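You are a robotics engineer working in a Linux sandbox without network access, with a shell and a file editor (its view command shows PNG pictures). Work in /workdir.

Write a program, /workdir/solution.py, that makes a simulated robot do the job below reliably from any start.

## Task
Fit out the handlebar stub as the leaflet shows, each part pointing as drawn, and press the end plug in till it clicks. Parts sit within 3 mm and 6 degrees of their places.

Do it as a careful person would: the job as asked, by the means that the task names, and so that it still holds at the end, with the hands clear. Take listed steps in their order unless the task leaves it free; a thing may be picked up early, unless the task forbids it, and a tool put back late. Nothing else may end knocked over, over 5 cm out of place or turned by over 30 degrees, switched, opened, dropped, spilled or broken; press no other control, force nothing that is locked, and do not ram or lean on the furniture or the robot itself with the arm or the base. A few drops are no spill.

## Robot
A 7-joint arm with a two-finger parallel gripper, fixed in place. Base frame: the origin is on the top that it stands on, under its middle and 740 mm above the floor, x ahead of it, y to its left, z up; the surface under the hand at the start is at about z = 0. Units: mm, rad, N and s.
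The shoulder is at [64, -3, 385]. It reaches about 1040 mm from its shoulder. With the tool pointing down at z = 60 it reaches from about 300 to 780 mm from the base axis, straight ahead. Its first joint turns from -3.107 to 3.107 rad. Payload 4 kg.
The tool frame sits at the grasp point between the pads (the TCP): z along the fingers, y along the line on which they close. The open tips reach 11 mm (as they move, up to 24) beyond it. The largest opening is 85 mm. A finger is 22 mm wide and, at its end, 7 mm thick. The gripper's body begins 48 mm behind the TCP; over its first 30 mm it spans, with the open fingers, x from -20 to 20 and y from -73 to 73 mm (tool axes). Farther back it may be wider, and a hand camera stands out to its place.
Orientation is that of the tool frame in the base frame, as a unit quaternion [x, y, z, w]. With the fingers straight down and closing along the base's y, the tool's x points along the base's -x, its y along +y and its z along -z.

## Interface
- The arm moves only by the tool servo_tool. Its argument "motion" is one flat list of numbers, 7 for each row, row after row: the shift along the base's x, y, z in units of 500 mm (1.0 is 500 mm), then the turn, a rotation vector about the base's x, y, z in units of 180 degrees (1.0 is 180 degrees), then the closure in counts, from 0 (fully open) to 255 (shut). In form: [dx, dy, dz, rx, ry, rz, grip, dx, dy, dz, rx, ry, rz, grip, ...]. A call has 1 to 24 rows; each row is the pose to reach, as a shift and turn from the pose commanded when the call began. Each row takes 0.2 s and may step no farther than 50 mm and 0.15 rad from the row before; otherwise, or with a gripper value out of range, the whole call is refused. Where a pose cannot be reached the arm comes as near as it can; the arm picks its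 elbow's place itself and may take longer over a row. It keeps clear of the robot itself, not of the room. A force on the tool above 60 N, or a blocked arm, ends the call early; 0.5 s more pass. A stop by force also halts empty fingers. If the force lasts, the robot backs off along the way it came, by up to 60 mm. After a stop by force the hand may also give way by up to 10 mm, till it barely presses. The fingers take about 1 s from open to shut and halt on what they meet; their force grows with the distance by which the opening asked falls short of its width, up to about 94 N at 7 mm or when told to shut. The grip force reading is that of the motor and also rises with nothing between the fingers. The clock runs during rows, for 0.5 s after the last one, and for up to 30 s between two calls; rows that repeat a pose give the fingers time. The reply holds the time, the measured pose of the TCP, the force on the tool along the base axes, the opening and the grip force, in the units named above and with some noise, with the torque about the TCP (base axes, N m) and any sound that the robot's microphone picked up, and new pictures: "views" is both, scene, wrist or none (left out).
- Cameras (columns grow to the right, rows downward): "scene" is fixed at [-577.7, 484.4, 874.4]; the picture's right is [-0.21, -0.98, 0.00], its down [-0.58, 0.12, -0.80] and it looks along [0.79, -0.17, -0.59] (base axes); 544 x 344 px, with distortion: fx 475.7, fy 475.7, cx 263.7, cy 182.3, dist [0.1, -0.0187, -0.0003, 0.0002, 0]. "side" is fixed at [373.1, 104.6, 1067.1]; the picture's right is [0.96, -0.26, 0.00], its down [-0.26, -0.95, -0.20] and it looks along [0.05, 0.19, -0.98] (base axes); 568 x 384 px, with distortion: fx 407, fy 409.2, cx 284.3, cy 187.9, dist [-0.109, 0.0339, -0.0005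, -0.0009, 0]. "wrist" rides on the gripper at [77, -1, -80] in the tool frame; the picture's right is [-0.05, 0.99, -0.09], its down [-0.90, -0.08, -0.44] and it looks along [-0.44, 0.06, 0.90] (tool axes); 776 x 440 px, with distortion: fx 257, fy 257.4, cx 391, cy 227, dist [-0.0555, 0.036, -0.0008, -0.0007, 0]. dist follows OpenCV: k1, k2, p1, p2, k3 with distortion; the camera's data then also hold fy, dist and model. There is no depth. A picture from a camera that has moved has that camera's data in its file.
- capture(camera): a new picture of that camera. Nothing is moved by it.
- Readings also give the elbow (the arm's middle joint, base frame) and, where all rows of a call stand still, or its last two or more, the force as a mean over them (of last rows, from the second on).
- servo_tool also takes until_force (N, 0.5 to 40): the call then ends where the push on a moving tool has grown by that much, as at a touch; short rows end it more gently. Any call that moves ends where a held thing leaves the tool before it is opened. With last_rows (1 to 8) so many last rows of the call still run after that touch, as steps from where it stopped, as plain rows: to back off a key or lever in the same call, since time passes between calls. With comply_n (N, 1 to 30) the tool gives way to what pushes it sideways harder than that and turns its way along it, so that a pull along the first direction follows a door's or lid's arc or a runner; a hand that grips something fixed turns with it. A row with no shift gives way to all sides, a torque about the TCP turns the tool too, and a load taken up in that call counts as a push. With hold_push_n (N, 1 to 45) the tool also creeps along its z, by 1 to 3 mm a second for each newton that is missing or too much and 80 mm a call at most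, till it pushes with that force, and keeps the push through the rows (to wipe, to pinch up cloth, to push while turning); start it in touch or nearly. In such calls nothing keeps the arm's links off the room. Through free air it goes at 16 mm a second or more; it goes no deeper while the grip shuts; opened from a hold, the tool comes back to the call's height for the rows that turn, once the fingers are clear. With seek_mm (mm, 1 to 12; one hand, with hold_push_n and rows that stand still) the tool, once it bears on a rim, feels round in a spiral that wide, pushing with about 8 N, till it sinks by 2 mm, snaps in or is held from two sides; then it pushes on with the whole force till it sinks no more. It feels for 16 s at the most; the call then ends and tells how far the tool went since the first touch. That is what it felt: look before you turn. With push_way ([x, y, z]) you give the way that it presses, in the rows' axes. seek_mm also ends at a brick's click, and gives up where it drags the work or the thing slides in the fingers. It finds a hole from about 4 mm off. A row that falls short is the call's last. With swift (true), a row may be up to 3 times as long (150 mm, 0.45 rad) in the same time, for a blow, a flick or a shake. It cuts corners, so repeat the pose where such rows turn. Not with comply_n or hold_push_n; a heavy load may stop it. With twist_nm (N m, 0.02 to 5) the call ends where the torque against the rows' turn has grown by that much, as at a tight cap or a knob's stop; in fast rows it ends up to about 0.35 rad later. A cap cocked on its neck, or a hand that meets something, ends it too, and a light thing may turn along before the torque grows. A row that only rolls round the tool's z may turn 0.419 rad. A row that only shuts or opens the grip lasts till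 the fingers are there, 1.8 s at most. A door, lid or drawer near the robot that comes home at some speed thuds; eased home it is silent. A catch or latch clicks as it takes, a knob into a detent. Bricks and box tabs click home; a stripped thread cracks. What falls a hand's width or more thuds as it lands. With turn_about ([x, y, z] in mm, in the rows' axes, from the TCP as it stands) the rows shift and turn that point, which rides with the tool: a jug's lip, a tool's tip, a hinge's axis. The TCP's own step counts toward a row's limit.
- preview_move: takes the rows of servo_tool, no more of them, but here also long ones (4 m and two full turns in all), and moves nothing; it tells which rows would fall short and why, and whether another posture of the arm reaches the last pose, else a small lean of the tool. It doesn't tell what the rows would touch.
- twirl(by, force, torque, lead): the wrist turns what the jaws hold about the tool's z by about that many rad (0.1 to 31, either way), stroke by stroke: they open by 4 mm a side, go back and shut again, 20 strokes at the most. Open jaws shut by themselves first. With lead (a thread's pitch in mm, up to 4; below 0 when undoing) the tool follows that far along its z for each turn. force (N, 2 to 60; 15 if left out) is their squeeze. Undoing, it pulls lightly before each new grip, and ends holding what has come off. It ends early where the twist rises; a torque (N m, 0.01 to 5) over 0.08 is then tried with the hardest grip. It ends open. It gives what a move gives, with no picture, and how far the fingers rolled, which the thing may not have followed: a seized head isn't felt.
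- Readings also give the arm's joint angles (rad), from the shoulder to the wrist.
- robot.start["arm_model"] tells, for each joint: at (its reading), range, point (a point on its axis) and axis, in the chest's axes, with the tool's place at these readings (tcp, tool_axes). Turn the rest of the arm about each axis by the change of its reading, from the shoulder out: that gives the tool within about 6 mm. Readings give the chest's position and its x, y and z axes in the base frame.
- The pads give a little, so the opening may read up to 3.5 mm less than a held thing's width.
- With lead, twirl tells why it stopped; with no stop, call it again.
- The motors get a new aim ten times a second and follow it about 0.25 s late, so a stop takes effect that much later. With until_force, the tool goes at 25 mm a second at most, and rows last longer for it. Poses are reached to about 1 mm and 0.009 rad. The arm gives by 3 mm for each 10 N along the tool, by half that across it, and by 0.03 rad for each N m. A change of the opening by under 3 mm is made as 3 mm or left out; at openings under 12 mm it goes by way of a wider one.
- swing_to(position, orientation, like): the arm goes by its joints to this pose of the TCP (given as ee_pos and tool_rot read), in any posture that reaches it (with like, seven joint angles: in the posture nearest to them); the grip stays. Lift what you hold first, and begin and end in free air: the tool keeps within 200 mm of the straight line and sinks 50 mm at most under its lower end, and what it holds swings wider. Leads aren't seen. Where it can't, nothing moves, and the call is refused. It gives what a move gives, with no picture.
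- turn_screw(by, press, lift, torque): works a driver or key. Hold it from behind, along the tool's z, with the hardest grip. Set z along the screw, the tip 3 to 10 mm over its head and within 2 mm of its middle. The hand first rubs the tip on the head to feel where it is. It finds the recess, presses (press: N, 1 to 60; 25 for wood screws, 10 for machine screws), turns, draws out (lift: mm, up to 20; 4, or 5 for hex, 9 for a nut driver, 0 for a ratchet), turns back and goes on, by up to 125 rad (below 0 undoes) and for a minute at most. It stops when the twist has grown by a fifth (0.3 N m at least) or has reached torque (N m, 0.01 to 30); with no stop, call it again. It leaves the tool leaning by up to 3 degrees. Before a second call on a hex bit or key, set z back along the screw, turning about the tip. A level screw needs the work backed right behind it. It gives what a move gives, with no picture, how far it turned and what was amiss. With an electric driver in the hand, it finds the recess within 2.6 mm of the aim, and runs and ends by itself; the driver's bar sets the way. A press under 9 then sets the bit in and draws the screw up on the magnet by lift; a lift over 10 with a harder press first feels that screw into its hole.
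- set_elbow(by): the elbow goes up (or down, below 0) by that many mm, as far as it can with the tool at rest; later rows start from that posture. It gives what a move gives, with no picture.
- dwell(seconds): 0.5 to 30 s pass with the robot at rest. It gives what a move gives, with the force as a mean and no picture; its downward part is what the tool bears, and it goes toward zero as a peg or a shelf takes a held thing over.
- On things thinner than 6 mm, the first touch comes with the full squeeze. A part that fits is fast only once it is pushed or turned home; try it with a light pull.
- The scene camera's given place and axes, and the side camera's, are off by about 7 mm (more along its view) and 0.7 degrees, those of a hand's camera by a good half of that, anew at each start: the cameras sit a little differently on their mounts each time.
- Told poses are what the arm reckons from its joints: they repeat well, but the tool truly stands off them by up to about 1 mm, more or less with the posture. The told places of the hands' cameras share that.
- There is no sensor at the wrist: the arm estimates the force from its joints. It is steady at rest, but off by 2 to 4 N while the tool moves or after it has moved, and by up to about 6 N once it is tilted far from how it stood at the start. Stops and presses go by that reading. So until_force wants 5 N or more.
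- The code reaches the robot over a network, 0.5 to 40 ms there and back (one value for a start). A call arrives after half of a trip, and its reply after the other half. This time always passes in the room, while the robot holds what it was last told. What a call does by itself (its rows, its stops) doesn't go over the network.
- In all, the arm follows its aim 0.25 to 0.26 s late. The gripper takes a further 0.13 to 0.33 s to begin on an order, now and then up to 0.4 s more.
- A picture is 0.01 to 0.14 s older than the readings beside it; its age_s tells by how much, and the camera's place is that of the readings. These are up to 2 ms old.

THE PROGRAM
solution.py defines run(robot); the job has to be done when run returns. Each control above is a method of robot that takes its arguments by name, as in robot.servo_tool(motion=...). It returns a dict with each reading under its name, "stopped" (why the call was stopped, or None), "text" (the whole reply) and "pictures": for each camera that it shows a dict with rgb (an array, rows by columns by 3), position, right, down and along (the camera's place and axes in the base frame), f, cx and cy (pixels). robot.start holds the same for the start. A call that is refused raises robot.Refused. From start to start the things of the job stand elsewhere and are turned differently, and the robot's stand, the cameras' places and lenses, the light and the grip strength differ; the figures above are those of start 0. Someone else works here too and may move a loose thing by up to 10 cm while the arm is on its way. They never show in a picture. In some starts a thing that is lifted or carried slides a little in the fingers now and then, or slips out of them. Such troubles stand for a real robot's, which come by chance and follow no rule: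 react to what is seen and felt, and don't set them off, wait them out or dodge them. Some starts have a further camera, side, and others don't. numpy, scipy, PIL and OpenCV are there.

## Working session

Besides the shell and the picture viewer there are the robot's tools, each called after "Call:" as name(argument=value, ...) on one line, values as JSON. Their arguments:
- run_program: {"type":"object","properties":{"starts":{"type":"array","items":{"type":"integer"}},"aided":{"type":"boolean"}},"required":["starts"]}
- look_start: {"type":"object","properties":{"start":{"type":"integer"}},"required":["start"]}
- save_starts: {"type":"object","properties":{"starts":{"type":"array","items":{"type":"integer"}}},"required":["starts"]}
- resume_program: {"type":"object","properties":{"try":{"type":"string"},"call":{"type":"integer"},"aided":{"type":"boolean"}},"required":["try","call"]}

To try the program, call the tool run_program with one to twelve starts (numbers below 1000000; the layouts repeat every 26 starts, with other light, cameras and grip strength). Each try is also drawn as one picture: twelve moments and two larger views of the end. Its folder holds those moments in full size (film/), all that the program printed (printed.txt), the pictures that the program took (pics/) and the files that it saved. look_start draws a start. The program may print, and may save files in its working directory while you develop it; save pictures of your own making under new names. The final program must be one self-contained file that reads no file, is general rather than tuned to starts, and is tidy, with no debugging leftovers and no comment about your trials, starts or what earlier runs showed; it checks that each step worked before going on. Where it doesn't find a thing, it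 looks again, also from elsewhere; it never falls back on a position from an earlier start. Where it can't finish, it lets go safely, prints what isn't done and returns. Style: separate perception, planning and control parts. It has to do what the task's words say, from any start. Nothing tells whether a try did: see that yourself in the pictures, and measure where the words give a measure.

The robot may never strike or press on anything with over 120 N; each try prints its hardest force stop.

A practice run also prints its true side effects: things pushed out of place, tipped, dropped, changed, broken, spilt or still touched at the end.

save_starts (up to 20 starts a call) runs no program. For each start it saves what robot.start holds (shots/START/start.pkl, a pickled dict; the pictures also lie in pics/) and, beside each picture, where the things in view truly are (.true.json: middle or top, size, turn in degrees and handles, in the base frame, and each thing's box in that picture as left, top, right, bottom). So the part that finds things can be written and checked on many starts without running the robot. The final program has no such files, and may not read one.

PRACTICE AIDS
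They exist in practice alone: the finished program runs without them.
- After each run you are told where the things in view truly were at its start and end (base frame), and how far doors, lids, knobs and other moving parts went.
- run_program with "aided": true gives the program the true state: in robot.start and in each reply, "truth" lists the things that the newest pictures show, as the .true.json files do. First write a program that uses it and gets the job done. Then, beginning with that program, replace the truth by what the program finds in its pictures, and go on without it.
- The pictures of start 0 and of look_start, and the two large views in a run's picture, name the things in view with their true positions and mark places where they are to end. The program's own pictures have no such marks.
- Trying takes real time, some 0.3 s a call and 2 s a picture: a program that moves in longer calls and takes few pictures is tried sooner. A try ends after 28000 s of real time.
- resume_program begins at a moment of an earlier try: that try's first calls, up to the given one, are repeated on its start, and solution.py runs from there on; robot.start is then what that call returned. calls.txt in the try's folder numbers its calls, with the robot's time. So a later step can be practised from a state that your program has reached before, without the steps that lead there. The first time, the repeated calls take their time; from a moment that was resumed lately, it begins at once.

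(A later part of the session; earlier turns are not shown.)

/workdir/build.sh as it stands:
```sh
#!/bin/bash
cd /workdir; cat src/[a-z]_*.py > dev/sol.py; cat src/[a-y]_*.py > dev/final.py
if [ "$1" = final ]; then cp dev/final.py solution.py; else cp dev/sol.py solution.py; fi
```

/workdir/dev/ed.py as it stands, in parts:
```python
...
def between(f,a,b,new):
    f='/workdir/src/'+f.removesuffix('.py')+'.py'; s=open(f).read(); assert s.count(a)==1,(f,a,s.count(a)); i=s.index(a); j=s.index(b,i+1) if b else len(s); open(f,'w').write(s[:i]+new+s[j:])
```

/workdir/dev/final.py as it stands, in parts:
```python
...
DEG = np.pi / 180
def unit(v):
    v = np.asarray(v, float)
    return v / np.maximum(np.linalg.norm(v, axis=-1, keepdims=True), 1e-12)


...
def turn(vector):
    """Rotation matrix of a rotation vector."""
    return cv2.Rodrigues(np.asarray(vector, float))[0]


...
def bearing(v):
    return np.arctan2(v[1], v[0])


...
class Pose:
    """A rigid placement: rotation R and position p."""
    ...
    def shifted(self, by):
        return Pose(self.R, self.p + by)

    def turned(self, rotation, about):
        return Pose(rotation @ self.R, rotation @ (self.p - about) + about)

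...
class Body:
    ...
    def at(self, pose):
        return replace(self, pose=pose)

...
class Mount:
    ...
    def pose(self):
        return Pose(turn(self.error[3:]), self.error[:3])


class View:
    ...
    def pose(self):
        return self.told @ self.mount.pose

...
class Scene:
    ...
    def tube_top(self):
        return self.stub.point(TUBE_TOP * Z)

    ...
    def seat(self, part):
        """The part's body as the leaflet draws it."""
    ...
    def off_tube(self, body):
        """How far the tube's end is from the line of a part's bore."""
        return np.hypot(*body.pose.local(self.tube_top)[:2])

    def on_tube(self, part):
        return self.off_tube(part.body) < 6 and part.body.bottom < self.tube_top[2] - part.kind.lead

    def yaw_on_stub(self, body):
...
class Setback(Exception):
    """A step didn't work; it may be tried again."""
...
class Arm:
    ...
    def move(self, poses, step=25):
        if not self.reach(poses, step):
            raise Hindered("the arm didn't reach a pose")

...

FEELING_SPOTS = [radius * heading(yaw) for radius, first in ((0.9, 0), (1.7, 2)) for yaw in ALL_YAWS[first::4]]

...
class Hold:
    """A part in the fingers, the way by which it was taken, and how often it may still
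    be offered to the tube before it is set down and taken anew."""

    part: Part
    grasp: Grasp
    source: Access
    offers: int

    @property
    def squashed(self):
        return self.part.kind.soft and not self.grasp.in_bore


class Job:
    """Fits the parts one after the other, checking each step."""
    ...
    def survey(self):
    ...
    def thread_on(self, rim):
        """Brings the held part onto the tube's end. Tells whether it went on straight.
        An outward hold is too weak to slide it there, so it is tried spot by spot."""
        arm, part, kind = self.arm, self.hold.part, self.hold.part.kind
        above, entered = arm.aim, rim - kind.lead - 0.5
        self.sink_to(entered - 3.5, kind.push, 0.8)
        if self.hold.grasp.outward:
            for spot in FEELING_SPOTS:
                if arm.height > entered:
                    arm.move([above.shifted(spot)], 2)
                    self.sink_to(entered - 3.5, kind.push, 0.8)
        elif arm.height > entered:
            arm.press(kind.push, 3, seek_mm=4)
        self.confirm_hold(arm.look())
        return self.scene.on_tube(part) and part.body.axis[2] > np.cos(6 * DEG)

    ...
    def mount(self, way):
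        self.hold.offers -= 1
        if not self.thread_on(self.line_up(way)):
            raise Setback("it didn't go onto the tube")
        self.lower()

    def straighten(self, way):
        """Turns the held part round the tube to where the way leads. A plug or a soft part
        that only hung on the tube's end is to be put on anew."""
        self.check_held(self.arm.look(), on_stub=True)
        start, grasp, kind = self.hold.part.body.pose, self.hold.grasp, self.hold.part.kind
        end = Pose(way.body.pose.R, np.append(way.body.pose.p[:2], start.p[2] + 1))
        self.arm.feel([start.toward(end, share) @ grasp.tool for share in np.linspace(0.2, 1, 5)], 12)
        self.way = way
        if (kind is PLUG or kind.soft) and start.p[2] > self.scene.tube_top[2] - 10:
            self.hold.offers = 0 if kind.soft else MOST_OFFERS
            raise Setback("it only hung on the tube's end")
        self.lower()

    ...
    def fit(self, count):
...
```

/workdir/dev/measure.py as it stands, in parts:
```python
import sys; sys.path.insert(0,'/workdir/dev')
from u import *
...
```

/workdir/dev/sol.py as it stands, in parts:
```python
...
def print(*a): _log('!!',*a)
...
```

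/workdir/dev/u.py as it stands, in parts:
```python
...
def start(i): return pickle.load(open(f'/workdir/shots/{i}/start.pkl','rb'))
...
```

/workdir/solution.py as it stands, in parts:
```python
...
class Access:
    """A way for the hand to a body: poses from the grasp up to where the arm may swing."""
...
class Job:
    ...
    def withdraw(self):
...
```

View /tmp/o.png

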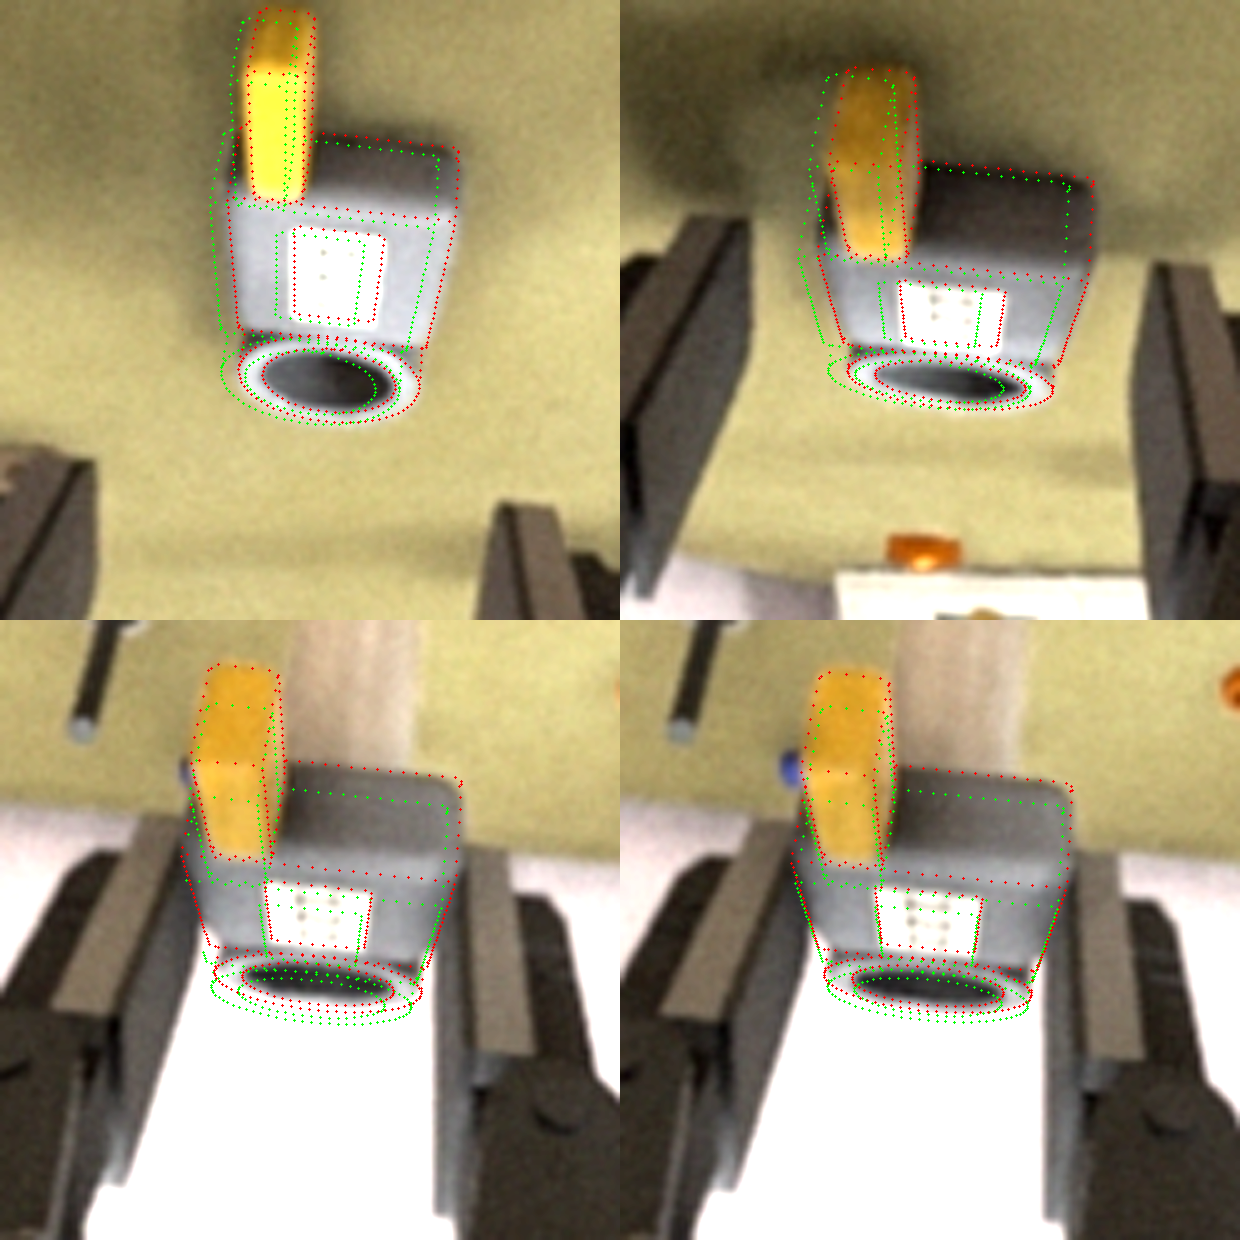

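```bash
cd /workdir; grep -H "didn't go onto" runs/0[89][0-9]_*/printed.txt runs/10[0-7]_*/printed.txt runs/0[789][0-9]_*/log.txt 2>/dev/null | sed 's/!! //; s/: it didn.*//' | uniq -c | cut -c1-90; grep -n "attempts\|on_tube(" dev/final.py; grep -n "tube_offset" src/*.py
```

```text
      1 runs/071_start62/log.txt:Step 3, bell
      1 runs/071_start66/log.txt:Step 5, rubber grip
      1 runs/072_start24/log.txt:peck 2.7/0.7 2.3/2.4 2.3/1.4 2.7/1.7 2.3/1.7 2.7/1.3 it d
      1 runs/072_start24/log.txt:peck 2.7/2.1 2.7/1.5 2.3/2.1 2.3/1.9 2.3/1.8 2.3/1.5 it d
      1 runs/072_start24/log.txt:peck 1.9/2.2 1.9/1.6 2.3/1.3 2.3/1.2 2.3/1.7 2.3/1.8 it d
      1 runs/072_start54/log.txt:peck 3.1/1.9 3.1/1.3 3.1/1.4 3.1/1.9 3.1/2.8 3.1/1.8 it d
      1 runs/072_start54/log.txt:peck 2.2/1.7 2.2/0.7 2.2/1.2 2.2/1.5 1.7/2.2 2.2/1.9 it d
      1 runs/075_start61/log.txt:s2.6 2.2/2 2.2/2 2.2/1 2.2/2 2.2/2 2.2/2 2.2/2 it didn't 
      1 runs/077_start61/log.txt:2.5/3 : 2.5/3 2.9/2 2.9/2 2.9/1 2.5/2 2.9/2 it didn't go 
      1 runs/077_start61/log.txt:7.8/12 : 2.5/2 2.9/2 2.9/2 2.9/2 2.9/2 2.9/2 it didn't go
      1 runs/077_start61/log.txt:2.9/2 : 2.9/2 2.9/2 2.9/2 2.9/3 2.9/3 2.9/2 it didn't go 
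      7 runs/078_start61/log.txt:Step 5, rubber grip
      3 runs/078_start66/log.txt:Step 5, rubber grip
      1 runs/081_start74/log.txt:Step 5, rubber grip
1158:    are the grasps by which it was to be stood up so far, attempts count those to mount
1165:    attempts: int = 0
1260:    def on_tube(self, part):
1863:        outward = 2 * BORE * self.scale < PAD_WIDTH or part.attempts % 2 == 1
2368:        part.attempts += move.purpose is Purpose.MOUNT
2403:        if part.kind is PLUG and self.scene.on_tube(part):
2496:        return self.scene.on_tube(part) and part.body.axis[2] > np.cos(6 * DEG)
2605:            if self.hold and scene.on_tube(self.track_held()):
2630:                parts[0].attempts += 1
src/f_scene.py:256:    def tube_offset(self, view):
src/p_job.py:291:            if not self.keep_to(way, scene.tube_offset(view)):
src/z_debug.py:51:_wrap(Scene,'tube_offset',None,lambda s,r,c,t,*a:_log('    tube',_r(r,2)))
```

```bash
cd /workdir; sed -n 1858,1868p dev/final.py; python - <<'EOF'
import sys
sys.path.insert(0,'/workdir/dev'); from ed import *
sub('p_job.py', '''    """A part in the fingers, the way by which it was taken, and how often it may still
    be offered to the tube before it is set down and taken anew."""
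''', '''    """A part in the fingers, the way by which it was taken, how often it may still be offered
    to the tube before it is set down and taken anew, and how often it has missed the tube."""
''')
sub('p_job.py', '''    offers: int
''', '''    offers: int
    misses: int = 0
''')
sub('p_job.py', '''FEELING_SPOTS = ''', '''# A held part's place is least sure along the camera's view, so after a miss the aim is shifted that way.
AIM_SHIFTS = (0, 3.5, -3.5)
FEELING_SPOTS = ''')
sub('p_job.py', '''        above, entered = arm.aim, rim - kind.lead - 0.5
''', '''        above, entered = arm.aim, rim - kind.lead - 0.5
        shift = AIM_SHIFTS[self.hold.misses % len(AIM_SHIFTS)]
        if shift and not kind.soft:
            arm.move([above.shifted(shift * unit(np.cross(Z, above.R[:, 1])))], 2)
''')
sub('p_job.py', '''            raise Setback("it didn't go onto the tube")
''', '''            self.hold.misses += 1
            raise Setback("it didn't go onto the tube")
''')
sub('f_scene.py', '''        return self.off_tube(part.body) < 6 and part.body.bottom < self.tube_top[2] - part.kind.lead
''', '''        return (self.off_tube(part.body) < (6 if part.kind.soft else 9)
                and part.body.bottom < self.tube_top[2] - part.kind.lead)
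''')
sub('p_job.py', '''        """Turns the held part round the tube to where the way leads. A plug or a soft part
        that only hung on the tube's end is to be put on anew."""
''', '''        """Turns the held part round the tube to where the way leads, by the mean of how it
        seems to point from afar and from close by unless it has had a jolt in between.
        A plug or a soft part that only hung on the tube's end is to be put on anew."""
''')
sub('p_job.py', '''        end = Pose(way.body.pose.R, np.append(way.body.pose.p[:2], start.p[2] + 1))
''', '''        discord = bearing(start.R[:, 0] @ self.hold.source.body.pose.R)
        allowance = discord / 2 if abs(discord) < 7 * DEG else 0
        end = Pose(turn(Z * allowance) @ way.body.pose.R, np.append(way.body.pose.p[:2], start.p[2] + 1))
''')
EOF
./build.sh; cat >> solution.py <<'EOF'

def _test(self):
    self.survey()
    sc = self.scene; true = sc.stub
    sign = 1 if true.pose.p[0] > 400 else -1
    lower = Job.lower
    def low(s):
        lower(s); sc.stub = true
        sc.stack[-1].body = sc.seat(sc.stack[-1])
    Job.lower = low
    sc.stub = true.at(true.pose.shifted(sign * 6 * true.pose.R[:, 0]))
    off = sc.tube_offset; sc.tube_offset = lambda v: 0 * Z
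    self.fit(1)
    sc.tube_offset = off
    self.fit(2)
    sc.stub = true.at(true.pose.turned(turn(Z * sign * 6 * DEG), true.pose.p))
    for p in sc.stack: p.body = sc.seat(p)
    self.fit(3)
Job.run = _test
EOF
```

```text
    def mountings(self, part):
        """The ways to mount a part in its better grasps, the best first. A soft one is held
        outward if its bore is narrower than a finger, else by its wall and outward in turn."""
        ways, found, kind = {}, [], part.kind
        outward = 2 * BORE * self.scale < PAD_WIDTH or part.attempts % 2 == 1
        for grasp in bore_grasps(kind, self.scale, outward) if kind.soft else grasps_of(kind, self.scale):
            if all(grasp.cost < way.grasp.cost + way.cost + 0.5 for way in found):
                if grasp.family not in ways:
                    ways[grasp.family] = self.mounting(part, grasp)
                if ways[grasp.family]:
```

Call:
run_program(starts=[179,181])

```text
start 179: the program ran to its end; ended at 538 s after 210 calls; force stops 0; side effects: none; picture: runs/114_start179/film.png
truly, at the start (base frame, mm): gear shifter middle [636.0, 398.0, 5.0], turned -4.0 degrees; brake lever middle [514.0, 174.0, 51.0], turned -85.0 degrees; brass bell middle [464.0, 462.0, 18.0], turned -55.0 degrees; lock ring middle [382.0, 395.0, 3.0], turned -177.0 degrees; rubber grip middle [298.0, 392.0, 46.0], turned 113.0 degrees; lock ring middle [314.0, 188.0, 3.0], turned 150.0 degrees; blue bar end middle [599.0, 247.0, 10.0], turned -102.0 degrees; end plug middle [488.0, 294.0, 10.0], turned 139.0 degrees
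truly, at the end (base frame, mm): gear shifter middle [402.0, 282.0, 28.0], turned 2.0 degrees; brake lever middle [453.0, 284.0, 88.0], turned 3.0 degrees; brass bell middle [431.0, 270.0, 72.0], turned 2.0 degrees; lock ring middle [382.0, 395.0, 3.0], turned -177.0 degrees; rubber grip middle [298.0, 392.0, 46.0], turned 113.0 degrees; lock ring middle [314.0, 188.0, 3.0], turned 150.0 degrees; blue bar end middle [599.0, 247.0, 10.0], turned -102.0 degrees; end plug middle [509.0, 332.0, 10.0], turned 109.0 degrees; brass thumb nut middle [141.0, 263.0, 103.0], turned 2.0 degrees; clamping flange middle [141.0, 263.0, 90.0], turned 2.0 degrees; felt wheel middle [141.0, 263.0, 78.0], turned 2.0 degrees; worn wheel middle [141.0, 263.0, 61.0], turned 2.0 degrees; arbor shaft middle [141.0, 263.0, 58.0], turned 2.0 degrees; handlebar leaflet middle [549.0, 596.0, 121.0], turned 2.0 degrees

start 181: the program ran to its end; ended at 611 s after 238 calls; force stops 0; side effects: none; picture: runs/114_start181/film.png
truly, at the start (base frame, mm): gear shifter middle [558.0, 367.0, 6.0], turned -151.0 degrees; brake lever middle [201.0, 390.0, 50.0], turned 147.0 degrees; brass bell middle [549.0, 245.0, 19.0], turned 57.0 degrees; lock ring middle [369.0, 387.0, 4.0], turned 76.0 degrees; rubber grip middle [316.0, 166.0, 46.0], turned 84.0 degrees; lock ring middle [413.0, 291.0, 4.0], turned -122.0 degrees; blue bar end middle [510.0, 128.0, 11.0], turned -3.0 degrees; end plug middle [269.0, 435.0, 11.0], turned -35.0 degrees
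truly, at the end (base frame, mm): gear shifter middle [292.0, 281.0, 28.0], turned 2.0 degrees; brake lever middle [341.0, 282.0, 85.0], turned 2.0 degrees; brass bell middle [319.0, 269.0, 70.0], turned 0.0 degrees; lock ring middle [369.0, 387.0, 4.0], turned 76.0 degrees; rubber grip middle [316.0, 166.0, 46.0], turned 84.0 degrees; lock ring middle [413.0, 291.0, 4.0], turned -122.0 degrees; blue bar end middle [510.0, 128.0, 11.0], turned -3.0 degrees; end plug middle [269.0, 435.0, 11.0], turned -35.0 degrees; brass thumb nut middle [30.0, 263.0, 113.0], turned 2.0 degrees; clamping flange middle [30.0, 263.0, 100.0], turned 2.0 degrees; felt wheel middle [30.0, 263.0, 86.0], turned 2.0 degrees; worn wheel middle [30.0, 263.0, 67.0], turned 2.0 degrees; handlebar leaflet middle [456.0, 605.0, 139.0], turned 2.0 degrees
```

```bash
cd /workdir; cp dev/final_v5.py solution.py; for s in 179 181; do grep -E "STRAIGHTEN|follow stub bell|^!!| 9 4 " runs/114_start$s/log.txt | cut -c1-150; done
```

```text
      #53 152s servo 3r [0.0, 0.0, 0.0] 9 4 -> [393.1, 282.2, 151.5] F [-1.0, 0.0, 0.0] w 32.4 22.4     [-4.8, -1.0, -80.4]
    follow stub bell  d [0.1, -0.1, 0.0] rot [0.0, 0.0, 7.5] sup 0.39>0.49 off 0.0 7.5 merit 0.48 
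STRAIGHTEN bell
    follow stub bell  d [0.0, 0.0, -0.0] rot [0.0, 0.0, 1.6] sup 0.48>0.50 off 0.0 9.1 merit 0.45 
    follow stub bell  d [-0.0, 0.1, 0.0] rot [-0.1, -0.0, -0.7] sup 0.34>0.35 off 0.1 8.4 merit 0.40 
    follow stub bell  d [-0.0, 0.1, 0.1] rot [-0.2, -0.0, -0.5] sup 0.36>0.34 off 0.1 8.0 merit 0.40 
    follow stub bell  d [-0.0, 0.2, 0.2] rot [-0.5, -0.1, -1.1] sup 0.34>0.42 off 0.4 6.9 merit 0.43 
    follow stub bell  d [-0.0, 0.1, 0.2] rot [-0.4, -0.1, -1.3] sup 0.25>0.37 off 0.6 5.6 merit 0.40 
    follow stub bell  d [0.0, -0.2, 0.0] rot [0.1, 0.0, 0.7] sup 0.49>0.49 off 0.0 0.7 merit 0.49 
      #82 240s servo 3r [0.0, 0.0, 0.0] 9 4 -> [275.6, 282.1, 223.7] F [-0.0, 0.0, 11.0] w 31.3 25.5     [-0.7, 0.8, -1.3]
!! Step 1, gear shifter: it didn't go onto the tube.
      #95 276s servo 3r [0.0, 0.0, 0.0] 9 4 -> [273.0, 281.0, 223.4] F [-2.0, 2.0, 9.0] w 31.3 26.1     [0.2, 0.1, -0.6]
!! Step 1, gear shifter: it didn't go onto the tube.
      #108 296s servo 3r [0.0, 0.0, 0.0] 9 4 -> [282.6, 280.7, 211.6] F [-2.0, 2.0, 4.0] w 31.3 25.7   stopped in row 3: it sank and bears again, or i
    follow stub bell  d [-0.0, -0.1, 0.0] rot [0.1, -0.0, -3.3] sup 0.51>0.55 off 0.0 -3.3 merit 0.60 
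STRAIGHTEN bell
    follow stub bell  d [0.0, -0.0, -0.0] rot [0.0, 0.0, -0.1] sup 0.51>0.52 off 0.0 -3.4 merit 0.52 
    follow stub bell  d [0.0, 0.1, 0.1] rot [-0.1, 0.0, -0.3] sup 0.45>0.46 off 0.1 -3.7 merit 0.50 
    follow stub bell  d [0.0, 0.2, 0.2] rot [-0.3, 0.0, -0.1] sup 0.48>0.55 off 0.2 -3.9 merit 0.55 
    follow stub bell  d [0.0, 0.1, 0.2] rot [-0.4, 0.0, 0.0] sup 0.41>0.50 off 0.4 -3.8 merit 0.50 
    follow stub bell  d [-0.0, 0.0, 0.0] rot [-0.1, 0.0, -0.0] sup 0.46>0.46 off 0.5 -3.9 merit 0.45 
    follow stub bell  d [0.0, -0.1, 0.0] rot [0.1, 0.0, -0.5] sup 0.55>0.55 off 0.0 -0.5 merit 0.60 
```

```bash
cd /workdir; ./build.sh final; cp solution.py dev/final_v6.py; awk 'length>116' solution.py; cat >> solution.py <<'EOF'


def run(robot):
    import types
    job = Job(robot); p = job.arm.pose
    job.arm.asked_opening = 70
    job.scene = types.SimpleNamespace(tube_top=np.array([372, 321, 195.]))
    job.way = Access(None, None, 70, [p.shifted(-240 * Z), p.shifted(30 * Z)], 0, [])
    job.withdraw()
    print(job.arm.pose.p, job.arm.joints, job.way)
EOF
```

```text
(no output)
```

Call:
resume_program(try="107_start182", call=173)

```text
start 182: the program ran to its end; ended at 468 s after 4 calls; force stops 0; side effects: none; picture: runs/115_start182/film.png
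truly, at the start (base frame, mm): gear shifter middle [436.0, 219.0, 7.0], turned 64.0 degrees; brake lever middle [479.0, 441.0, 50.0], turned -68.0 degrees; brass bell middle [288.0, 412.0, 19.0], turned -139.0 degrees; lock ring middle [657.0, 321.0, 5.0], turned -64.0 degrees; rubber grip middle [143.0, 333.0, 45.0], turned 31.0 degrees; lock ring middle [538.0, 163.0, 5.0], turned 38.0 degrees; blue bar end middle [617.0, 238.0, 11.0], turned 12.0 degrees; end plug middle [382.0, 394.0, 11.0], turned -112.0 degrees; brass thumb nut middle [83.0, 282.0, 110.0], turned 6.0 degrees; clamping flange middle [83.0, 282.0, 97.0], turned 6.0 degrees; felt wheel middle [83.0, 282.0, 83.0], turned 6.0 degrees; worn wheel middle [83.0, 282.0, 65.0], turned 6.0 degrees; arbor shaft middle [83.0, 282.0, 62.0], turned 6.0 degrees; handlebar leaflet middle [461.0, 635.0, 136.0], turned 5.0 degrees
truly, at the end (base frame, mm): gear shifter middle [344.0, 318.0, 28.0], turned 5.0 degrees; brake lever middle [392.0, 323.0, 84.0], turned 6.0 degrees; brass bell middle [406.0, 187.0, 19.0], turned 2.0 degrees; lock ring middle [657.0, 321.0, 5.0], turned -64.0 degrees; rubber grip middle [143.0, 333.0, 45.0], turned 31.0 degrees; lock ring middle [538.0, 163.0, 5.0], turned 38.0 degrees; blue bar end middle [617.0, 238.0, 11.0], turned 12.0 degrees; end plug middle [382.0, 394.0, 11.0], turned -112.0 degrees; brass thumb nut middle [83.0, 282.0, 110.0], turned 6.0 degrees; clamping flange middle [83.0, 282.0, 97.0], turned 6.0 degrees; felt wheel middle [83.0, 282.0, 83.0], turned 6.0 degrees; worn wheel middle [83.0, 282.0, 65.0], turned 6.0 degrees; arbor shaft middle [83.0, 282.0, 62.0], turned 6.0 degrees
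[401.9 186.2 292. ] [ 1.005  0.257 -0.033  2.393  1.4    0.723  0.644] None
```

```bash
cd /workdir; cp dev/final_v6.py solution.py; diff dev/final_v5.py solution.py; rm -f runs/113_*/rec.pkl runs/114_*/rec.pkl
```

```text
1261c1261,1262
<         return self.off_tube(part.body) < 6 and part.body.bottom < self.tube_top[2] - part.kind.lead
---
>         return (self.off_tube(part.body) < (6 if part.kind.soft else 9)
>                 and part.body.bottom < self.tube_top[2] - part.kind.lead)
2206a2208,2209
> # A held part's place is least sure along the camera's view, so after a miss the aim is shifted that way.
> AIM_SHIFTS = (0, 3.5, -3.5)
2212,2213c2215,2216
<     """A part in the fingers, the way by which it was taken, and how often it may still
<     be offered to the tube before it is set down and taken anew."""
---
>     """A part in the fingers, the way by which it was taken, how often it may still be offered
>     to the tube before it is set down and taken anew, and how often it has missed the tube."""
2218a2222
>     misses: int = 0
2321a2326,2327
>         """Brings the hand up its way. If only the arm's posture bars the last stretch,
>         that is swung, which needs the more height the nearer the tube is."""
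2323,2327c2329,2337
<             way = self.way.passing(self.arm.pose)
<             *poses, top = way.stretch(self.arm.height, way.poses[-1].p[2])
<             self.arm.reach([*poses, self.arm.kinematics.drawn_in(top)], 15)
<             if self.arm.height < top.p[2] - 15:
<                 raise Hindered("the hand didn't come clear")
---
>             arm, way = self.arm, self.way.passing(self.arm.pose)
>             *poses, top = way.stretch(arm.height, way.poses[-1].p[2])
>             top = arm.kinematics.drawn_in(top)
>             arm.reach([*poses, top], 15)
>             short, aside = top.p[2] - arm.height, np.hypot(*(arm.pose.p - self.scene.tube_top)[:2])
>             if short > 15:
>                 if arm.reading["stopped"] or short > np.clip(aside, 65, 150):
>                     raise Hindered("the hand didn't come clear")
>                 arm.swing(top)
2480a2491,2493
>         shift = AIM_SHIFTS[self.hold.misses % len(AIM_SHIFTS)]
>         if shift and not kind.soft:
>             arm.move([above.shifted(shift * unit(np.cross(Z, above.R[:, 1])))], 2)
2525a2539
>             self.hold.misses += 1
2530,2531c2544,2546
<         """Turns the held part round the tube to where the way leads. A plug or a soft part
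<         that only hung on the tube's end is to be put on anew."""
---
>         """Turns the held part round the tube to where the way leads, by the mean of how it
>         seems to point from afar and from close by unless it has had a jolt in between.
>         A plug or a soft part that only hung on the tube's end is to be put on anew."""
2534c2549,2551
<         end = Pose(way.body.pose.R, np.append(way.body.pose.p[:2], start.p[2] + 1))
---
>         discord = bearing(start.R[:, 0] @ self.hold.source.body.pose.R)
>         allowance = discord / 2 if abs(discord) < 7 * DEG else 0
>         end = Pose(turn(Z * allowance) @ way.body.pose.R, np.append(way.body.pose.p[:2], start.p[2] + 1))
```

Call:
run_program(starts=[185,186,187,188])

```text
start 185: the program ran to its end; ended at 1021 s after 413 calls; force stops 0; side effects: none; picture: runs/116_start185/film.png
truly, at the start (base frame, mm): gear shifter middle [772.0, 362.0, 2.0], turned -46.0 degrees; brake lever middle [410.0, 379.0, 51.0], turned -71.0 degrees; brass bell middle [584.0, 287.0, 16.0], turned 109.0 degrees; lock ring middle [408.0, 149.0, 0.0], turned -72.0 degrees; rubber grip middle [323.0, 273.0, 46.0], turned -124.0 degrees; lock ring middle [545.0, 207.0, 0.0], turned 40.0 degrees; blue bar end middle [623.0, 56.0, 7.0], turned 157.0 degrees; end plug middle [466.0, 348.0, 7.0], turned 11.0 degrees
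truly, at the end (base frame, mm): gear shifter middle [423.0, 263.0, 26.0], turned 2.0 degrees; brake lever middle [476.0, 265.0, 90.0], turned 2.0 degrees; brass bell middle [454.0, 250.0, 72.0], turned 2.0 degrees; lock ring middle [453.0, 264.0, 69.0], turned -132.0 degrees; rubber grip middle [453.0, 264.0, 126.0], turned -180.0 degrees; lock ring middle [453.0, 264.0, 182.0], turned 47.0 degrees; blue bar end middle [502.0, 267.0, 200.0], turned 3.0 degrees; end plug middle [453.0, 264.0, 213.0], turned -122.0 degrees; brass thumb nut middle [164.0, 243.0, 108.0], turned 2.0 degrees; clamping flange middle [164.0, 243.0, 95.0], turned 2.0 degrees; felt wheel middle [164.0, 243.0, 81.0], turned 2.0 degrees; worn wheel middle [164.0, 243.0, 62.0], turned 2.0 degrees; arbor shaft middle [164.0, 243.0, 59.0], turned 2.0 degrees; handlebar leaflet middle [570.0, 556.0, 125.0], turned 4.0 degrees
Step 1, gear shifter: things aren't where they were.
All parts are fitted and the plug has clicked.

start 186: the program ran to its end; ended at 926 s after 375 calls; force stops 0; side effects: none; picture: runs/116_start186/film.png
truly, at the start (base frame, mm): gear shifter middle [551.0, 324.0, 5.0], turned -109.0 degrees; brake lever middle [385.0, 304.0, 51.0], turned 75.0 degrees; brass bell middle [603.0, 76.0, 18.0], turned -151.0 degrees; lock ring middle [300.0, 197.0, 3.0], turned -68.0 degrees; rubber grip middle [667.0, 415.0, 46.0], turned -143.0 degrees; lock ring middle [670.0, 258.0, 3.0], turned 176.0 degrees; blue bar end middle [478.0, 155.0, 10.0], turned -24.0 degrees; end plug middle [326.0, 260.0, 10.0], turned -102.0 degrees; brass thumb nut middle [170.0, 249.0, 116.0], turned 4.0 degrees; clamping flange middle [170.0, 249.0, 102.0],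 turned 4.0 degrees; felt wheel middle [170.0, 249.0, 87.0], turned 4.0 degrees; worn wheel middle [170.0, 249.0, 68.0], turned 4.0 degrees; arbor shaft middle [170.0, 249.0, 65.0], turned 4.0 degrees
truly, at the end (base frame, mm): gear shifter middle [430.0, 276.0, 27.0], turned 4.0 degrees; brake lever middle [479.0, 279.0, 87.0], turned 3.0 degrees; brass bell middle [459.0, 266.0, 70.0], turned 3.0 degrees; lock ring middle [458.0, 278.0, 173.0], turned -154.0 degrees; rubber grip middle [459.0, 278.0, 120.0], turned 91.0 degrees; lock ring middle [458.0, 278.0, 68.0], turned 28.0 degrees; blue bar end middle [504.0, 282.0, 190.0], turned 5.0 degrees; end plug middle [458.0, 278.0, 202.0], turned -22.0 degrees; brass thumb nut middle [170.0, 249.0, 116.0], turned 4.0 degrees; clamping flange middle [170.0, 249.0, 102.0], turned 4.0 degrees; felt wheel middle [170.0, 249.0, 87.0], turned 4.0 degrees; worn wheel middle [170.0, 249.0, 68.0], turned 4.0 degrees; arbor shaft middle [170.0, 249.0, 65.0], turned 4.0 degrees; handlebar leaflet middle [574.0, 596.0, 122.0], turned 3.0 degrees
All parts are fitted and the plug has clicked.

start 187: the program ran to its end; ended at 886 s after 365 calls; force stops 0; side effects: none; picture: runs/116_start187/film.png
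truly, at the start (base frame, mm): gear shifter middle [704.0, 291.0, 2.0], turned 104.0 degrees; brake lever middle [350.0, 326.0, 49.0], turned -14.0 degrees; brass bell middle [618.0, 208.0, 15.0], turned 166.0 degrees; lock ring middle [486.0, 313.0, 0.0], turned -165.0 degrees; rubber grip middle [175.0, 218.0, 44.0], turned -99.0 degrees; lock ring middle [566.0, 267.0, 0.0], turned 56.0 degrees; blue bar end middle [326.0, 68.0, 7.0], turned 14.0 degrees; end plug middle [509.0, 363.0, 7.0], turned -23.0 degrees; brass thumb nut middle [55.0, 263.0, 100.0], turned -2.0 degrees; clamping flange middle [55.0, 263.0, 88.0], turned -2.0 degrees; felt wheel middle [55.0, 263.0, 75.0], turned -2.0 degrees; worn wheel middle [55.0, 263.0, 58.0], turned -2.0 degrees; handlebar leaflet middle [488.0, 564.0, 133.0], turned -2.0 degrees
truly, at the end (base frame, mm): gear shifter middle [317.0, 262.0, 25.0], turned -2.0 degrees; brake lever middle [367.0, 261.0, 86.0], turned -2.0 degrees; brass bell middle [345.0, 248.0, 69.0], turned -1.0 degrees; lock ring middle [346.0, 261.0, 66.0], turned 3.0 degrees; rubber grip middle [346.0, 261.0, 121.0], turned 54.0 degrees; lock ring middle [345.0, 261.0, 175.0], turned 143.0 degrees; blue bar end middle [392.0, 259.0, 192.0], turned -2.0 degrees; end plug middle [346.0, 261.0, 204.0], turned 65.0 degrees; brass thumb nut middle [55.0, 263.0, 100.0], turned -2.0 degrees; clamping flange middle [55.0, 263.0, 88.0], turned -2.0 degrees; felt wheel middle [55.0, 263.0, 75.0], turned -2.0 degrees; handlebar leaflet middle [488.0, 564.0, 133.0], turned -2.0 degrees; worn wheel middle [55.0, 263.0, 58.0], turned -2.0 degrees
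All parts are fitted and the plug has clicked.

start 188: the program ran to its end; ended at 1332 s after 553 calls; force stops 0; side effects: none; picture: runs/116_start188/film.png
truly, at the start (base frame, mm): gear shifter middle [532.0, 50.0, 1.0], turned 152.0 degrees; brake lever middle [584.0, 221.0, 49.0], turned 125.0 degrees; brass bell middle [705.0, 276.0, 14.0], turned 172.0 degrees; lock ring middle [409.0, 306.0, -1.0], turned 77.0 degrees; rubber grip middle [427.0, 55.0, 44.0], turned -7.0 degrees; lock ring middle [708.0, 29.0, -1.0], turned -52.0 degrees; blue bar end middle [863.0, 153.0, 6.0], turned 51.0 degrees; end plug middle [376.0, 241.0, 6.0], turned 113.0 degrees
truly, at the end (base frame, mm): gear shifter middle [434.0, 192.0, 24.0], turned -6.0 degrees; brake lever middle [485.0, 186.0, 88.0], turned -7.0 degrees; brass bell middle [462.0, 175.0, 70.0], turned -7.0 degrees; lock ring middle [463.0, 189.0, 179.0], turned 100.0 degrees; rubber grip middle [463.0, 189.0, 123.0], turned -27.0 degrees; lock ring middle [463.0, 189.0, 67.0], turned -178.0 degrees; blue bar end middle [512.0, 184.0, 197.0], turned -6.0 degrees; end plug middle [464.0, 189.0, 209.0], turned 17.0 degrees; brass thumb nut middle [174.0, 209.0, 111.0], turned -6.0 degrees; clamping flange middle [174.0, 209.0, 97.0], turned -6.0 degrees; felt wheel middle [174.0, 209.0, 83.0], turned -6.0 degrees; worn wheel middle [174.0, 209.0, 64.0], turned -6.0 degrees; handlebar leaflet middle [621.0, 478.0, 117.0], turned -6.0 degrees
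Step 8, end plug: it wasn't found on the top.
All parts are fitted and the plug has clicked.
```

Call:
run_program(starts=[189,190,191,192])

```text
start 189: the program ran to its end; ended at 989 s after 396 calls; force stops 0; side effects: none; picture: runs/117_start189/film.png
truly, at the start (base frame, mm): gear shifter middle [101.0, -415.0, 2.0], turned 57.0 degrees; brake lever middle [398.0, -314.0, 49.0], turned -99.0 degrees; brass bell middle [120.0, -337.0, 15.0], turned -96.0 degrees; lock ring middle [367.0, -481.0, 0.0], turned 93.0 degrees; rubber grip middle [167.0, -220.0, 44.0], turned 162.0 degrees; lock ring middle [93.0, -519.0, 0.0], turned -139.0 degrees; blue bar end middle [375.0, -93.0, 7.0], turned 77.0 degrees; end plug middle [333.0, -299.0, 7.0], turned -70.0 degrees; arbor leaflet middle [533.0, 154.0, 122.0], turned -83.0 degrees; brass thumb nut middle [231.0, -4.0, 99.0], turned -83.0 degrees; clamping flange middle [231.0, -4.0, 87.0], turned -83.0 degrees; handlebar leaflet middle [599.0, -382.0, 122.0], turned -83.0 degrees; felt wheel middle [231.0, -4.0, 74.0], turned -83.0 degrees
truly, at the end (base frame, mm): gear shifter middle [273.0, -261.0, 25.0], turned -83.0 degrees; brake lever middle [279.0, -311.0, 86.0], turned -83.0 degrees; brass bell middle [263.0, -291.0, 69.0], turned -84.0 degrees; lock ring middle [276.0, -290.0, 66.0], turned -80.0 degrees; rubber grip middle [276.0, -290.0, 121.0], turned 142.0 degrees; lock ring middle [276.0, -290.0, 175.0], turned 22.0 degrees; blue bar end middle [283.0, -337.0, 192.0], turned -82.0 degrees; end plug middle [276.0, -290.0, 204.0], turned -138.0 degrees; brass thumb nut middle [231.0, -4.0, 99.0], turned -83.0 degrees; clamping flange middle [231.0, -4.0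, 87.0], turned -83.0 degrees; felt wheel middle [231.0, -4.0, 74.0], turned -83.0 degrees; worn wheel middle [231.0, -4.0, 57.0], turned -83.0 degrees; handlebar leaflet middle [599.0, -382.0, 122.0], turned -83.0 degrees
All parts are fitted and the plug has clicked.

start 190: the program ran to its end; ended at 955 s after 379 calls; force stops 0; side effects: none; picture: runs/117_start190/film.png
truly, at the start (base frame, mm): gear shifter middle [571.0, 127.0, 6.0], turned -112.0 degrees; brake lever middle [515.0, 429.0, 53.0], turned 165.0 degrees; brass bell middle [673.0, 349.0, 19.0], turned -68.0 degrees; lock ring middle [409.0, 79.0, 4.0], turned 85.0 degrees; rubber grip middle [394.0, 207.0, 48.0], turned -64.0 degrees; lock ring middle [598.0, 257.0, 4.0], turned 67.0 degrees; blue bar end middle [344.0, 353.0, 11.0], turned -85.0 degrees; end plug middle [697.0, 161.0, 11.0], turned 95.0 degrees; brass thumb nut middle [178.0, 266.0, 102.0], turned -1.0 degrees; clamping flange middle [178.0, 266.0, 90.0], turned -1.0 degrees; felt wheel middle [178.0, 266.0, 78.0], turned -1.0 degrees; worn wheel middle [178.0, 266.0, 61.0], turned -1.0 degrees; handlebar leaflet middle [641.0, 577.0, 132.0], turned -3.0 degrees
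truly, at the end (base frame, mm): gear shifter middle [439.0, 273.0, 29.0], turned -4.0 degrees; brake lever middle [489.0, 270.0, 90.0], turned -2.0 degrees; brass bell middle [468.0, 258.0, 73.0], turned -1.0 degrees; lock ring middle [468.0, 271.0, 70.0], turned 41.0 degrees; rubber grip middle [468.0, 271.0, 124.0], turned -111.0 degrees; lock ring middle [468.0, 271.0, 178.0], turned 127.0 degrees; blue bar end middle [515.0, 271.0, 195.0], turned 0.0 degrees; end plug middle [468.0, 271.0, 206.0], turned -56.0 degrees; brass thumb nut middle [178.0, 266.0, 102.0], turned -1.0 degrees; clamping flange middle [178.0, 266.0, 90.0], turned -1.0 degrees; felt wheel middle [178.0, 266.0, 78.0], turned -1.0 degrees; worn wheel middle [178.0, 266.0, 61.0], turned -1.0 degrees; handlebar leaflet middle [641.0, 577.0, 132.0], turned -3.0 degrees
All parts are fitted and the plug has clicked.

start 191: the program ran to its end; ended at 1087 s after 462 calls; force stops 0; side effects: none; picture: runs/117_start191/film.png
truly, at the start (base frame, mm): gear shifter middle [670.0, 9.0, -2.0], turned -61.0 degrees; brake lever middle [633.0, 224.0, 40.0], turned 163.0 degrees; brass bell middle [593.0, 85.0, 10.0], turned 94.0 degrees; lock ring middle [805.0, 149.0, -4.0], turned 159.0 degrees; rubber grip middle [436.0, 208.0, 36.0], turned 177.0 degrees; lock ring middle [375.0, 252.0, -4.0], turned -128.0 degrees; blue bar end middle [497.0, 290.0, 3.0], turned 49.0 degrees; end plug middle [377.0, 116.0, 2.0], turned -33.0 degrees
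truly, at the end (base frame, mm): gear shifter middle [466.0, 183.0, 19.0], turned -1.0 degrees; brake lever middle [511.0, 183.0, 74.0], turned 0.0 degrees; brass bell middle [492.0, 171.0, 58.0], turned 0.0 degrees; lock ring middle [492.0, 183.0, 56.0], turned 23.0 degrees; rubber grip middle [492.0, 183.0, 105.0], turned -20.0 degrees; lock ring middle [492.0, 183.0, 154.0], turned -160.0 degrees; blue bar end middle [534.0, 183.0, 169.0], turned 0.0 degrees; end plug middle [492.0, 183.0, 179.0], turned -18.0 degrees; brass thumb nut middle [202.0, 177.0, 100.0], turned -1.0 degrees; clamping flange middle [202.0, 177.0, 87.0], turned -1.0 degrees; felt wheel middle [202.0, 177.0, 74.0], turned -1.0 degrees; worn wheel middle [202.0, 177.0, 56.0], turned -1.0 degrees
Step 1, gear shifter: it slipped out of the fingers.
Step 3, bell: it slipped out of the fingers.
All parts are fitted and the plug has clicked.

start 192: the program ran to its end; ended at 1111 s after 474 calls; force stops 0; side effects: none; picture: runs/117_start192/film.png
truly, at the start (base frame, mm): gear shifter middle [393.0, 158.0, 3.0], turned 2.0 degrees; brake lever middle [206.0, 405.0, 48.0], turned 97.0 degrees; brass bell middle [670.0, 459.0, 15.0], turned -60.0 degrees; lock ring middle [376.0, 457.0, 1.0], turned -9.0 degrees; rubber grip middle [318.0, 259.0, 44.0], turned -92.0 degrees; lock ring middle [491.0, 414.0, 1.0], turned -39.0 degrees; blue bar end middle [704.0, 301.0, 7.0], turned -62.0 degrees; end plug middle [331.0, 184.0, 7.0], turned 73.0 degrees
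truly, at the end (base frame, mm): gear shifter middle [376.0, 300.0, 25.0], turned 5.0 degrees; brake lever middle [425.0, 303.0, 85.0], turned 4.0 degrees; brass bell middle [405.0, 289.0, 68.0], turned 4.0 degrees; lock ring middle [404.0, 302.0, 171.0], turned -14.0 degrees; rubber grip middle [404.0, 302.0, 118.0], turned -81.0 degrees; lock ring middle [404.0, 302.0, 65.0], turned 103.0 degrees; blue bar end middle [450.0, 305.0, 188.0], turned 4.0 degrees; end plug middle [404.0, 302.0, 200.0], turned 61.0 degrees; brass thumb nut middle [116.0, 271.0, 101.0], turned 4.0 degrees; clamping flange middle [116.0, 271.0, 89.0], turned 4.0 degrees; felt wheel middle [116.0, 271.0, 76.0], turned 4.0 degrees; worn wheel middle [116.0, 271.0, 59.0], turned 4.0 degrees; arbor shaft middle [116.0, 271.0, 56.0], turned 4.0 degrees; handlebar leaflet middle [496.0, 610.0, 127.0], turned 3.0 degrees
Step 2, brake lever: it slipped out of the fingers.
Step 2, brake lever: it slid in the fingers.
Step 6, lock ring: things aren't where they were.
All parts are fitted and the plug has clicked.
```

Call:
run_program(starts=[193,194,195,196])

```text
start 193: the program ran to its end; ended at 1056 s after 431 calls; force stops 0; side effects: none; picture: runs/118_start193/film.png
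truly, at the start (base frame, mm): gear shifter middle [536.0, -404.0, -2.0], turned -155.0 degrees; brake lever middle [453.0, -377.0, 42.0], turned -108.0 degrees; brass bell middle [295.0, -349.0, 10.0], turned -104.0 degrees; lock ring middle [500.0, -277.0, -4.0], turned 73.0 degrees; rubber grip middle [573.0, -249.0, 37.0], turned -144.0 degrees; lock ring middle [457.0, -85.0, -4.0], turned -51.0 degrees; blue bar end middle [220.0, -165.0, 2.0], turned -54.0 degrees; end plug middle [346.0, -246.0, 2.0], turned -97.0 degrees; handlebar leaflet middle [701.0, -117.0, 115.0], turned -52.0 degrees
truly, at the end (base frame, mm): gear shifter middle [372.0, -176.0, 19.0], turned -52.0 degrees; brake lever middle [401.0, -212.0, 76.0], turned -52.0 degrees; brass bell middle [379.0, -204.0, 60.0], turned -53.0 degrees; lock ring middle [389.0, -197.0, 159.0], turned 173.0 degrees; rubber grip middle [389.0, -197.0, 108.0], turned 39.0 degrees; lock ring middle [389.0, -197.0, 57.0], turned -133.0 degrees; blue bar end middle [416.0, -231.0, 175.0], turned -52.0 degrees; end plug middle [389.0, -197.0, 186.0], turned 31.0 degrees; brass thumb nut middle [202.0, 25.0, 107.0], turned -52.0 degrees; clamping flange middle [202.0, 25.0, 93.0], turned -52.0 degrees; felt wheel middle [202.0, 25.0, 79.0], turned -52.0 degrees; worn wheel middle [202.0, 25.0, 60.0], turned -52.0 degrees; arbor shaft middle [202.0, 25.0, 57.0], turned -52.0 degrees; handlebar leaflet middle [701.0, -117.0, 115.0], turned -52.0 degrees
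Step 2, brake lever: it slipped out of the fingers.
Step 6, lock ring: it slid in the fingers.
All parts are fitted and the plug has clicked.

start 194: the program ran to its end; ended at 899 s after 369 calls; force stops 0; side effects: none; picture: runs/118_start194/film.png
truly, at the start (base frame, mm): gear shifter middle [615.0, 605.0, 1.0], turned 19.0 degrees; brake lever middle [448.0, 388.0, 50.0], turned -21.0 degrees; brass bell middle [571.0, 503.0, 15.0], turned -42.0 degrees; lock ring middle [506.0, 677.0, -1.0], turned -19.0 degrees; rubber grip middle [260.0, 515.0, 45.0], turned 11.0 degrees; lock ring middle [359.0, 598.0, -1.0], turned -178.0 degrees; blue bar end middle [288.0, 331.0, 6.0], turned -41.0 degrees; end plug middle [563.0, 371.0, 6.0], turned 165.0 degrees; brass thumb nut middle [203.0, 289.0, 113.0], turned 43.0 degrees
truly, at the end (base frame, mm): 
Step 2, brake lever: it slipped out of the fingers.
Step 4, lock ring: it slipped out of the fingers.
Step 6, lock ring: the hand has no way to it.
Step 6, lock ring: the hand has no way to it.
Step 6, lock ring: the hand has no way to it.
Stopped: too many tries failed.
Not done: the lock ring isn't fitted; the bar end isn't fitted; the end plug isn't fitted.

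start 195: the program ran to its end; ended at 1001 s after 407 calls; force stops 0; side effects: none; picture: runs/118_start195/film.png
truly, at the start (base frame, mm): gear shifter middle [132.0, 612.0, 4.0], turned 49.0 degrees; brake lever middle [229.0, 676.0, 49.0], turned -97.0 degrees; brass bell middle [394.0, 768.0, 16.0], turned -150.0 degrees; lock ring middle [295.0, 631.0, 2.0], turned -68.0 degrees; rubber grip middle [32.0, 465.0, 45.0], turned 85.0 degrees; lock ring middle [469.0, 638.0, 2.0], turned -146.0 degrees; blue bar end middle [262.0, 419.0, 8.0], turned -42.0 degrees; end plug middle [219.0, 385.0, 8.0], turned 141.0 degrees; brass thumb nut middle [1.0, 348.0, 105.0], turned 44.0 degrees; clamping flange middle [1.0, 348.0, 92.0], turned 44.0 degrees; felt wheel middle [1.0, 348.0, 79.0], turned 44.0 degrees; worn wheel middle [1.0, 348.0, 61.0], turned 44.0 degrees; arbor shaft middle [1.0, 348.0, 58.0], turned 44.0 degrees
truly, at the end (base frame, mm): gear shifter middle [182.0, 538.0, 26.0], turned 45.0 degrees; brake lever middle [217.0, 573.0, 86.0], turned 44.0 degrees; brass bell middle [211.0, 548.0, 69.0], turned 43.0 degrees; lock ring middle [202.0, 558.0, 173.0], turned -8.0 degrees; rubber grip middle [202.0, 558.0, 120.0], turned 48.0 degrees; lock ring middle [202.0, 558.0, 66.0], turned -100.0 degrees; blue bar end middle [234.0, 590.0, 189.0], turned 45.0 degrees; end plug middle [202.0, 558.0, 201.0], turned 96.0 degrees; brass thumb nut middle [1.0, 348.0, 105.0], turned 44.0 degrees; clamping flange middle [1.0, 348.0, 92.0], turned 44.0 degrees; felt wheel middle [1.0, 348.0, 79.0], turned 44.0 degrees; worn wheel middle [1.0, 348.0, 61.0], turned 44.0 degrees; handlebar leaflet middle [79.0, 869.0, 129.0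], turned 44.0 degrees
All parts are fitted and the plug has clicked.

start 196: the program ran to its end; ended at 933 s after 374 calls; force stops 0; side effects: none; picture: runs/118_start196/film.png
truly, at the start (base frame, mm): gear shifter middle [711.0, 252.0, -2.0], turned -36.0 degrees; brake lever middle [326.0, 179.0, 41.0], turned 43.0 degrees; brass bell middle [502.0, 109.0, 10.0], turned 97.0 degrees; lock ring middle [444.0, 334.0, -3.0], turned -94.0 degrees; rubber grip middle [518.0, 180.0, 36.0], turned 146.0 degrees; lock ring middle [493.0, 341.0, -3.0], turned 126.0 degrees; blue bar end middle [556.0, -13.0, 3.0], turned 12.0 degrees; end plug middle [619.0, 287.0, 3.0], turned 110.0 degrees; handlebar leaflet middle [535.0, 524.0, 134.0], turned 1.0 degrees; brass thumb nut middle [166.0, 198.0, 100.0], turned 2.0 degrees; clamping flange middle [166.0, 198.0, 87.0], turned 2.0 degrees; felt wheel middle [166.0, 198.0, 74.0], turned 2.0 degrees; worn wheel middle [166.0, 198.0, 56.0], turned 2.0 degrees
truly, at the end (base frame, mm): gear shifter middle [429.0, 219.0, 19.0], turned 2.0 degrees; brake lever middle [475.0, 221.0, 75.0], turned 2.0 degrees; brass bell middle [456.0, 208.0, 59.0], turned 4.0 degrees; lock ring middle [456.0, 220.0, 57.0], turned 15.0 degrees; rubber grip middle [456.0, 220.0, 106.0], turned 9.0 degrees; lock ring middle [456.0, 220.0, 155.0], turned 143.0 degrees; blue bar end middle [498.0, 222.0, 171.0], turned 2.0 degrees; end plug middle [456.0, 220.0, 182.0], turned -171.0 degrees; brass thumb nut middle [166.0, 198.0, 100.0], turned 2.0 degrees; clamping flange middle [166.0, 198.0, 87.0], turned 2.0 degrees; felt wheel middle [166.0, 198.0, 74.0], turned 2.0 degrees; worn wheel middle [166.0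, 198.0, 56.0], turned 2.0 degrees; arbor shaft middle [166.0, 198.0, 53.0], turned 2.0 degrees; handlebar leaflet middle [535.0, 524.0, 134.0], turned 1.0 degrees
All parts are fitted and the plug has clicked.
```

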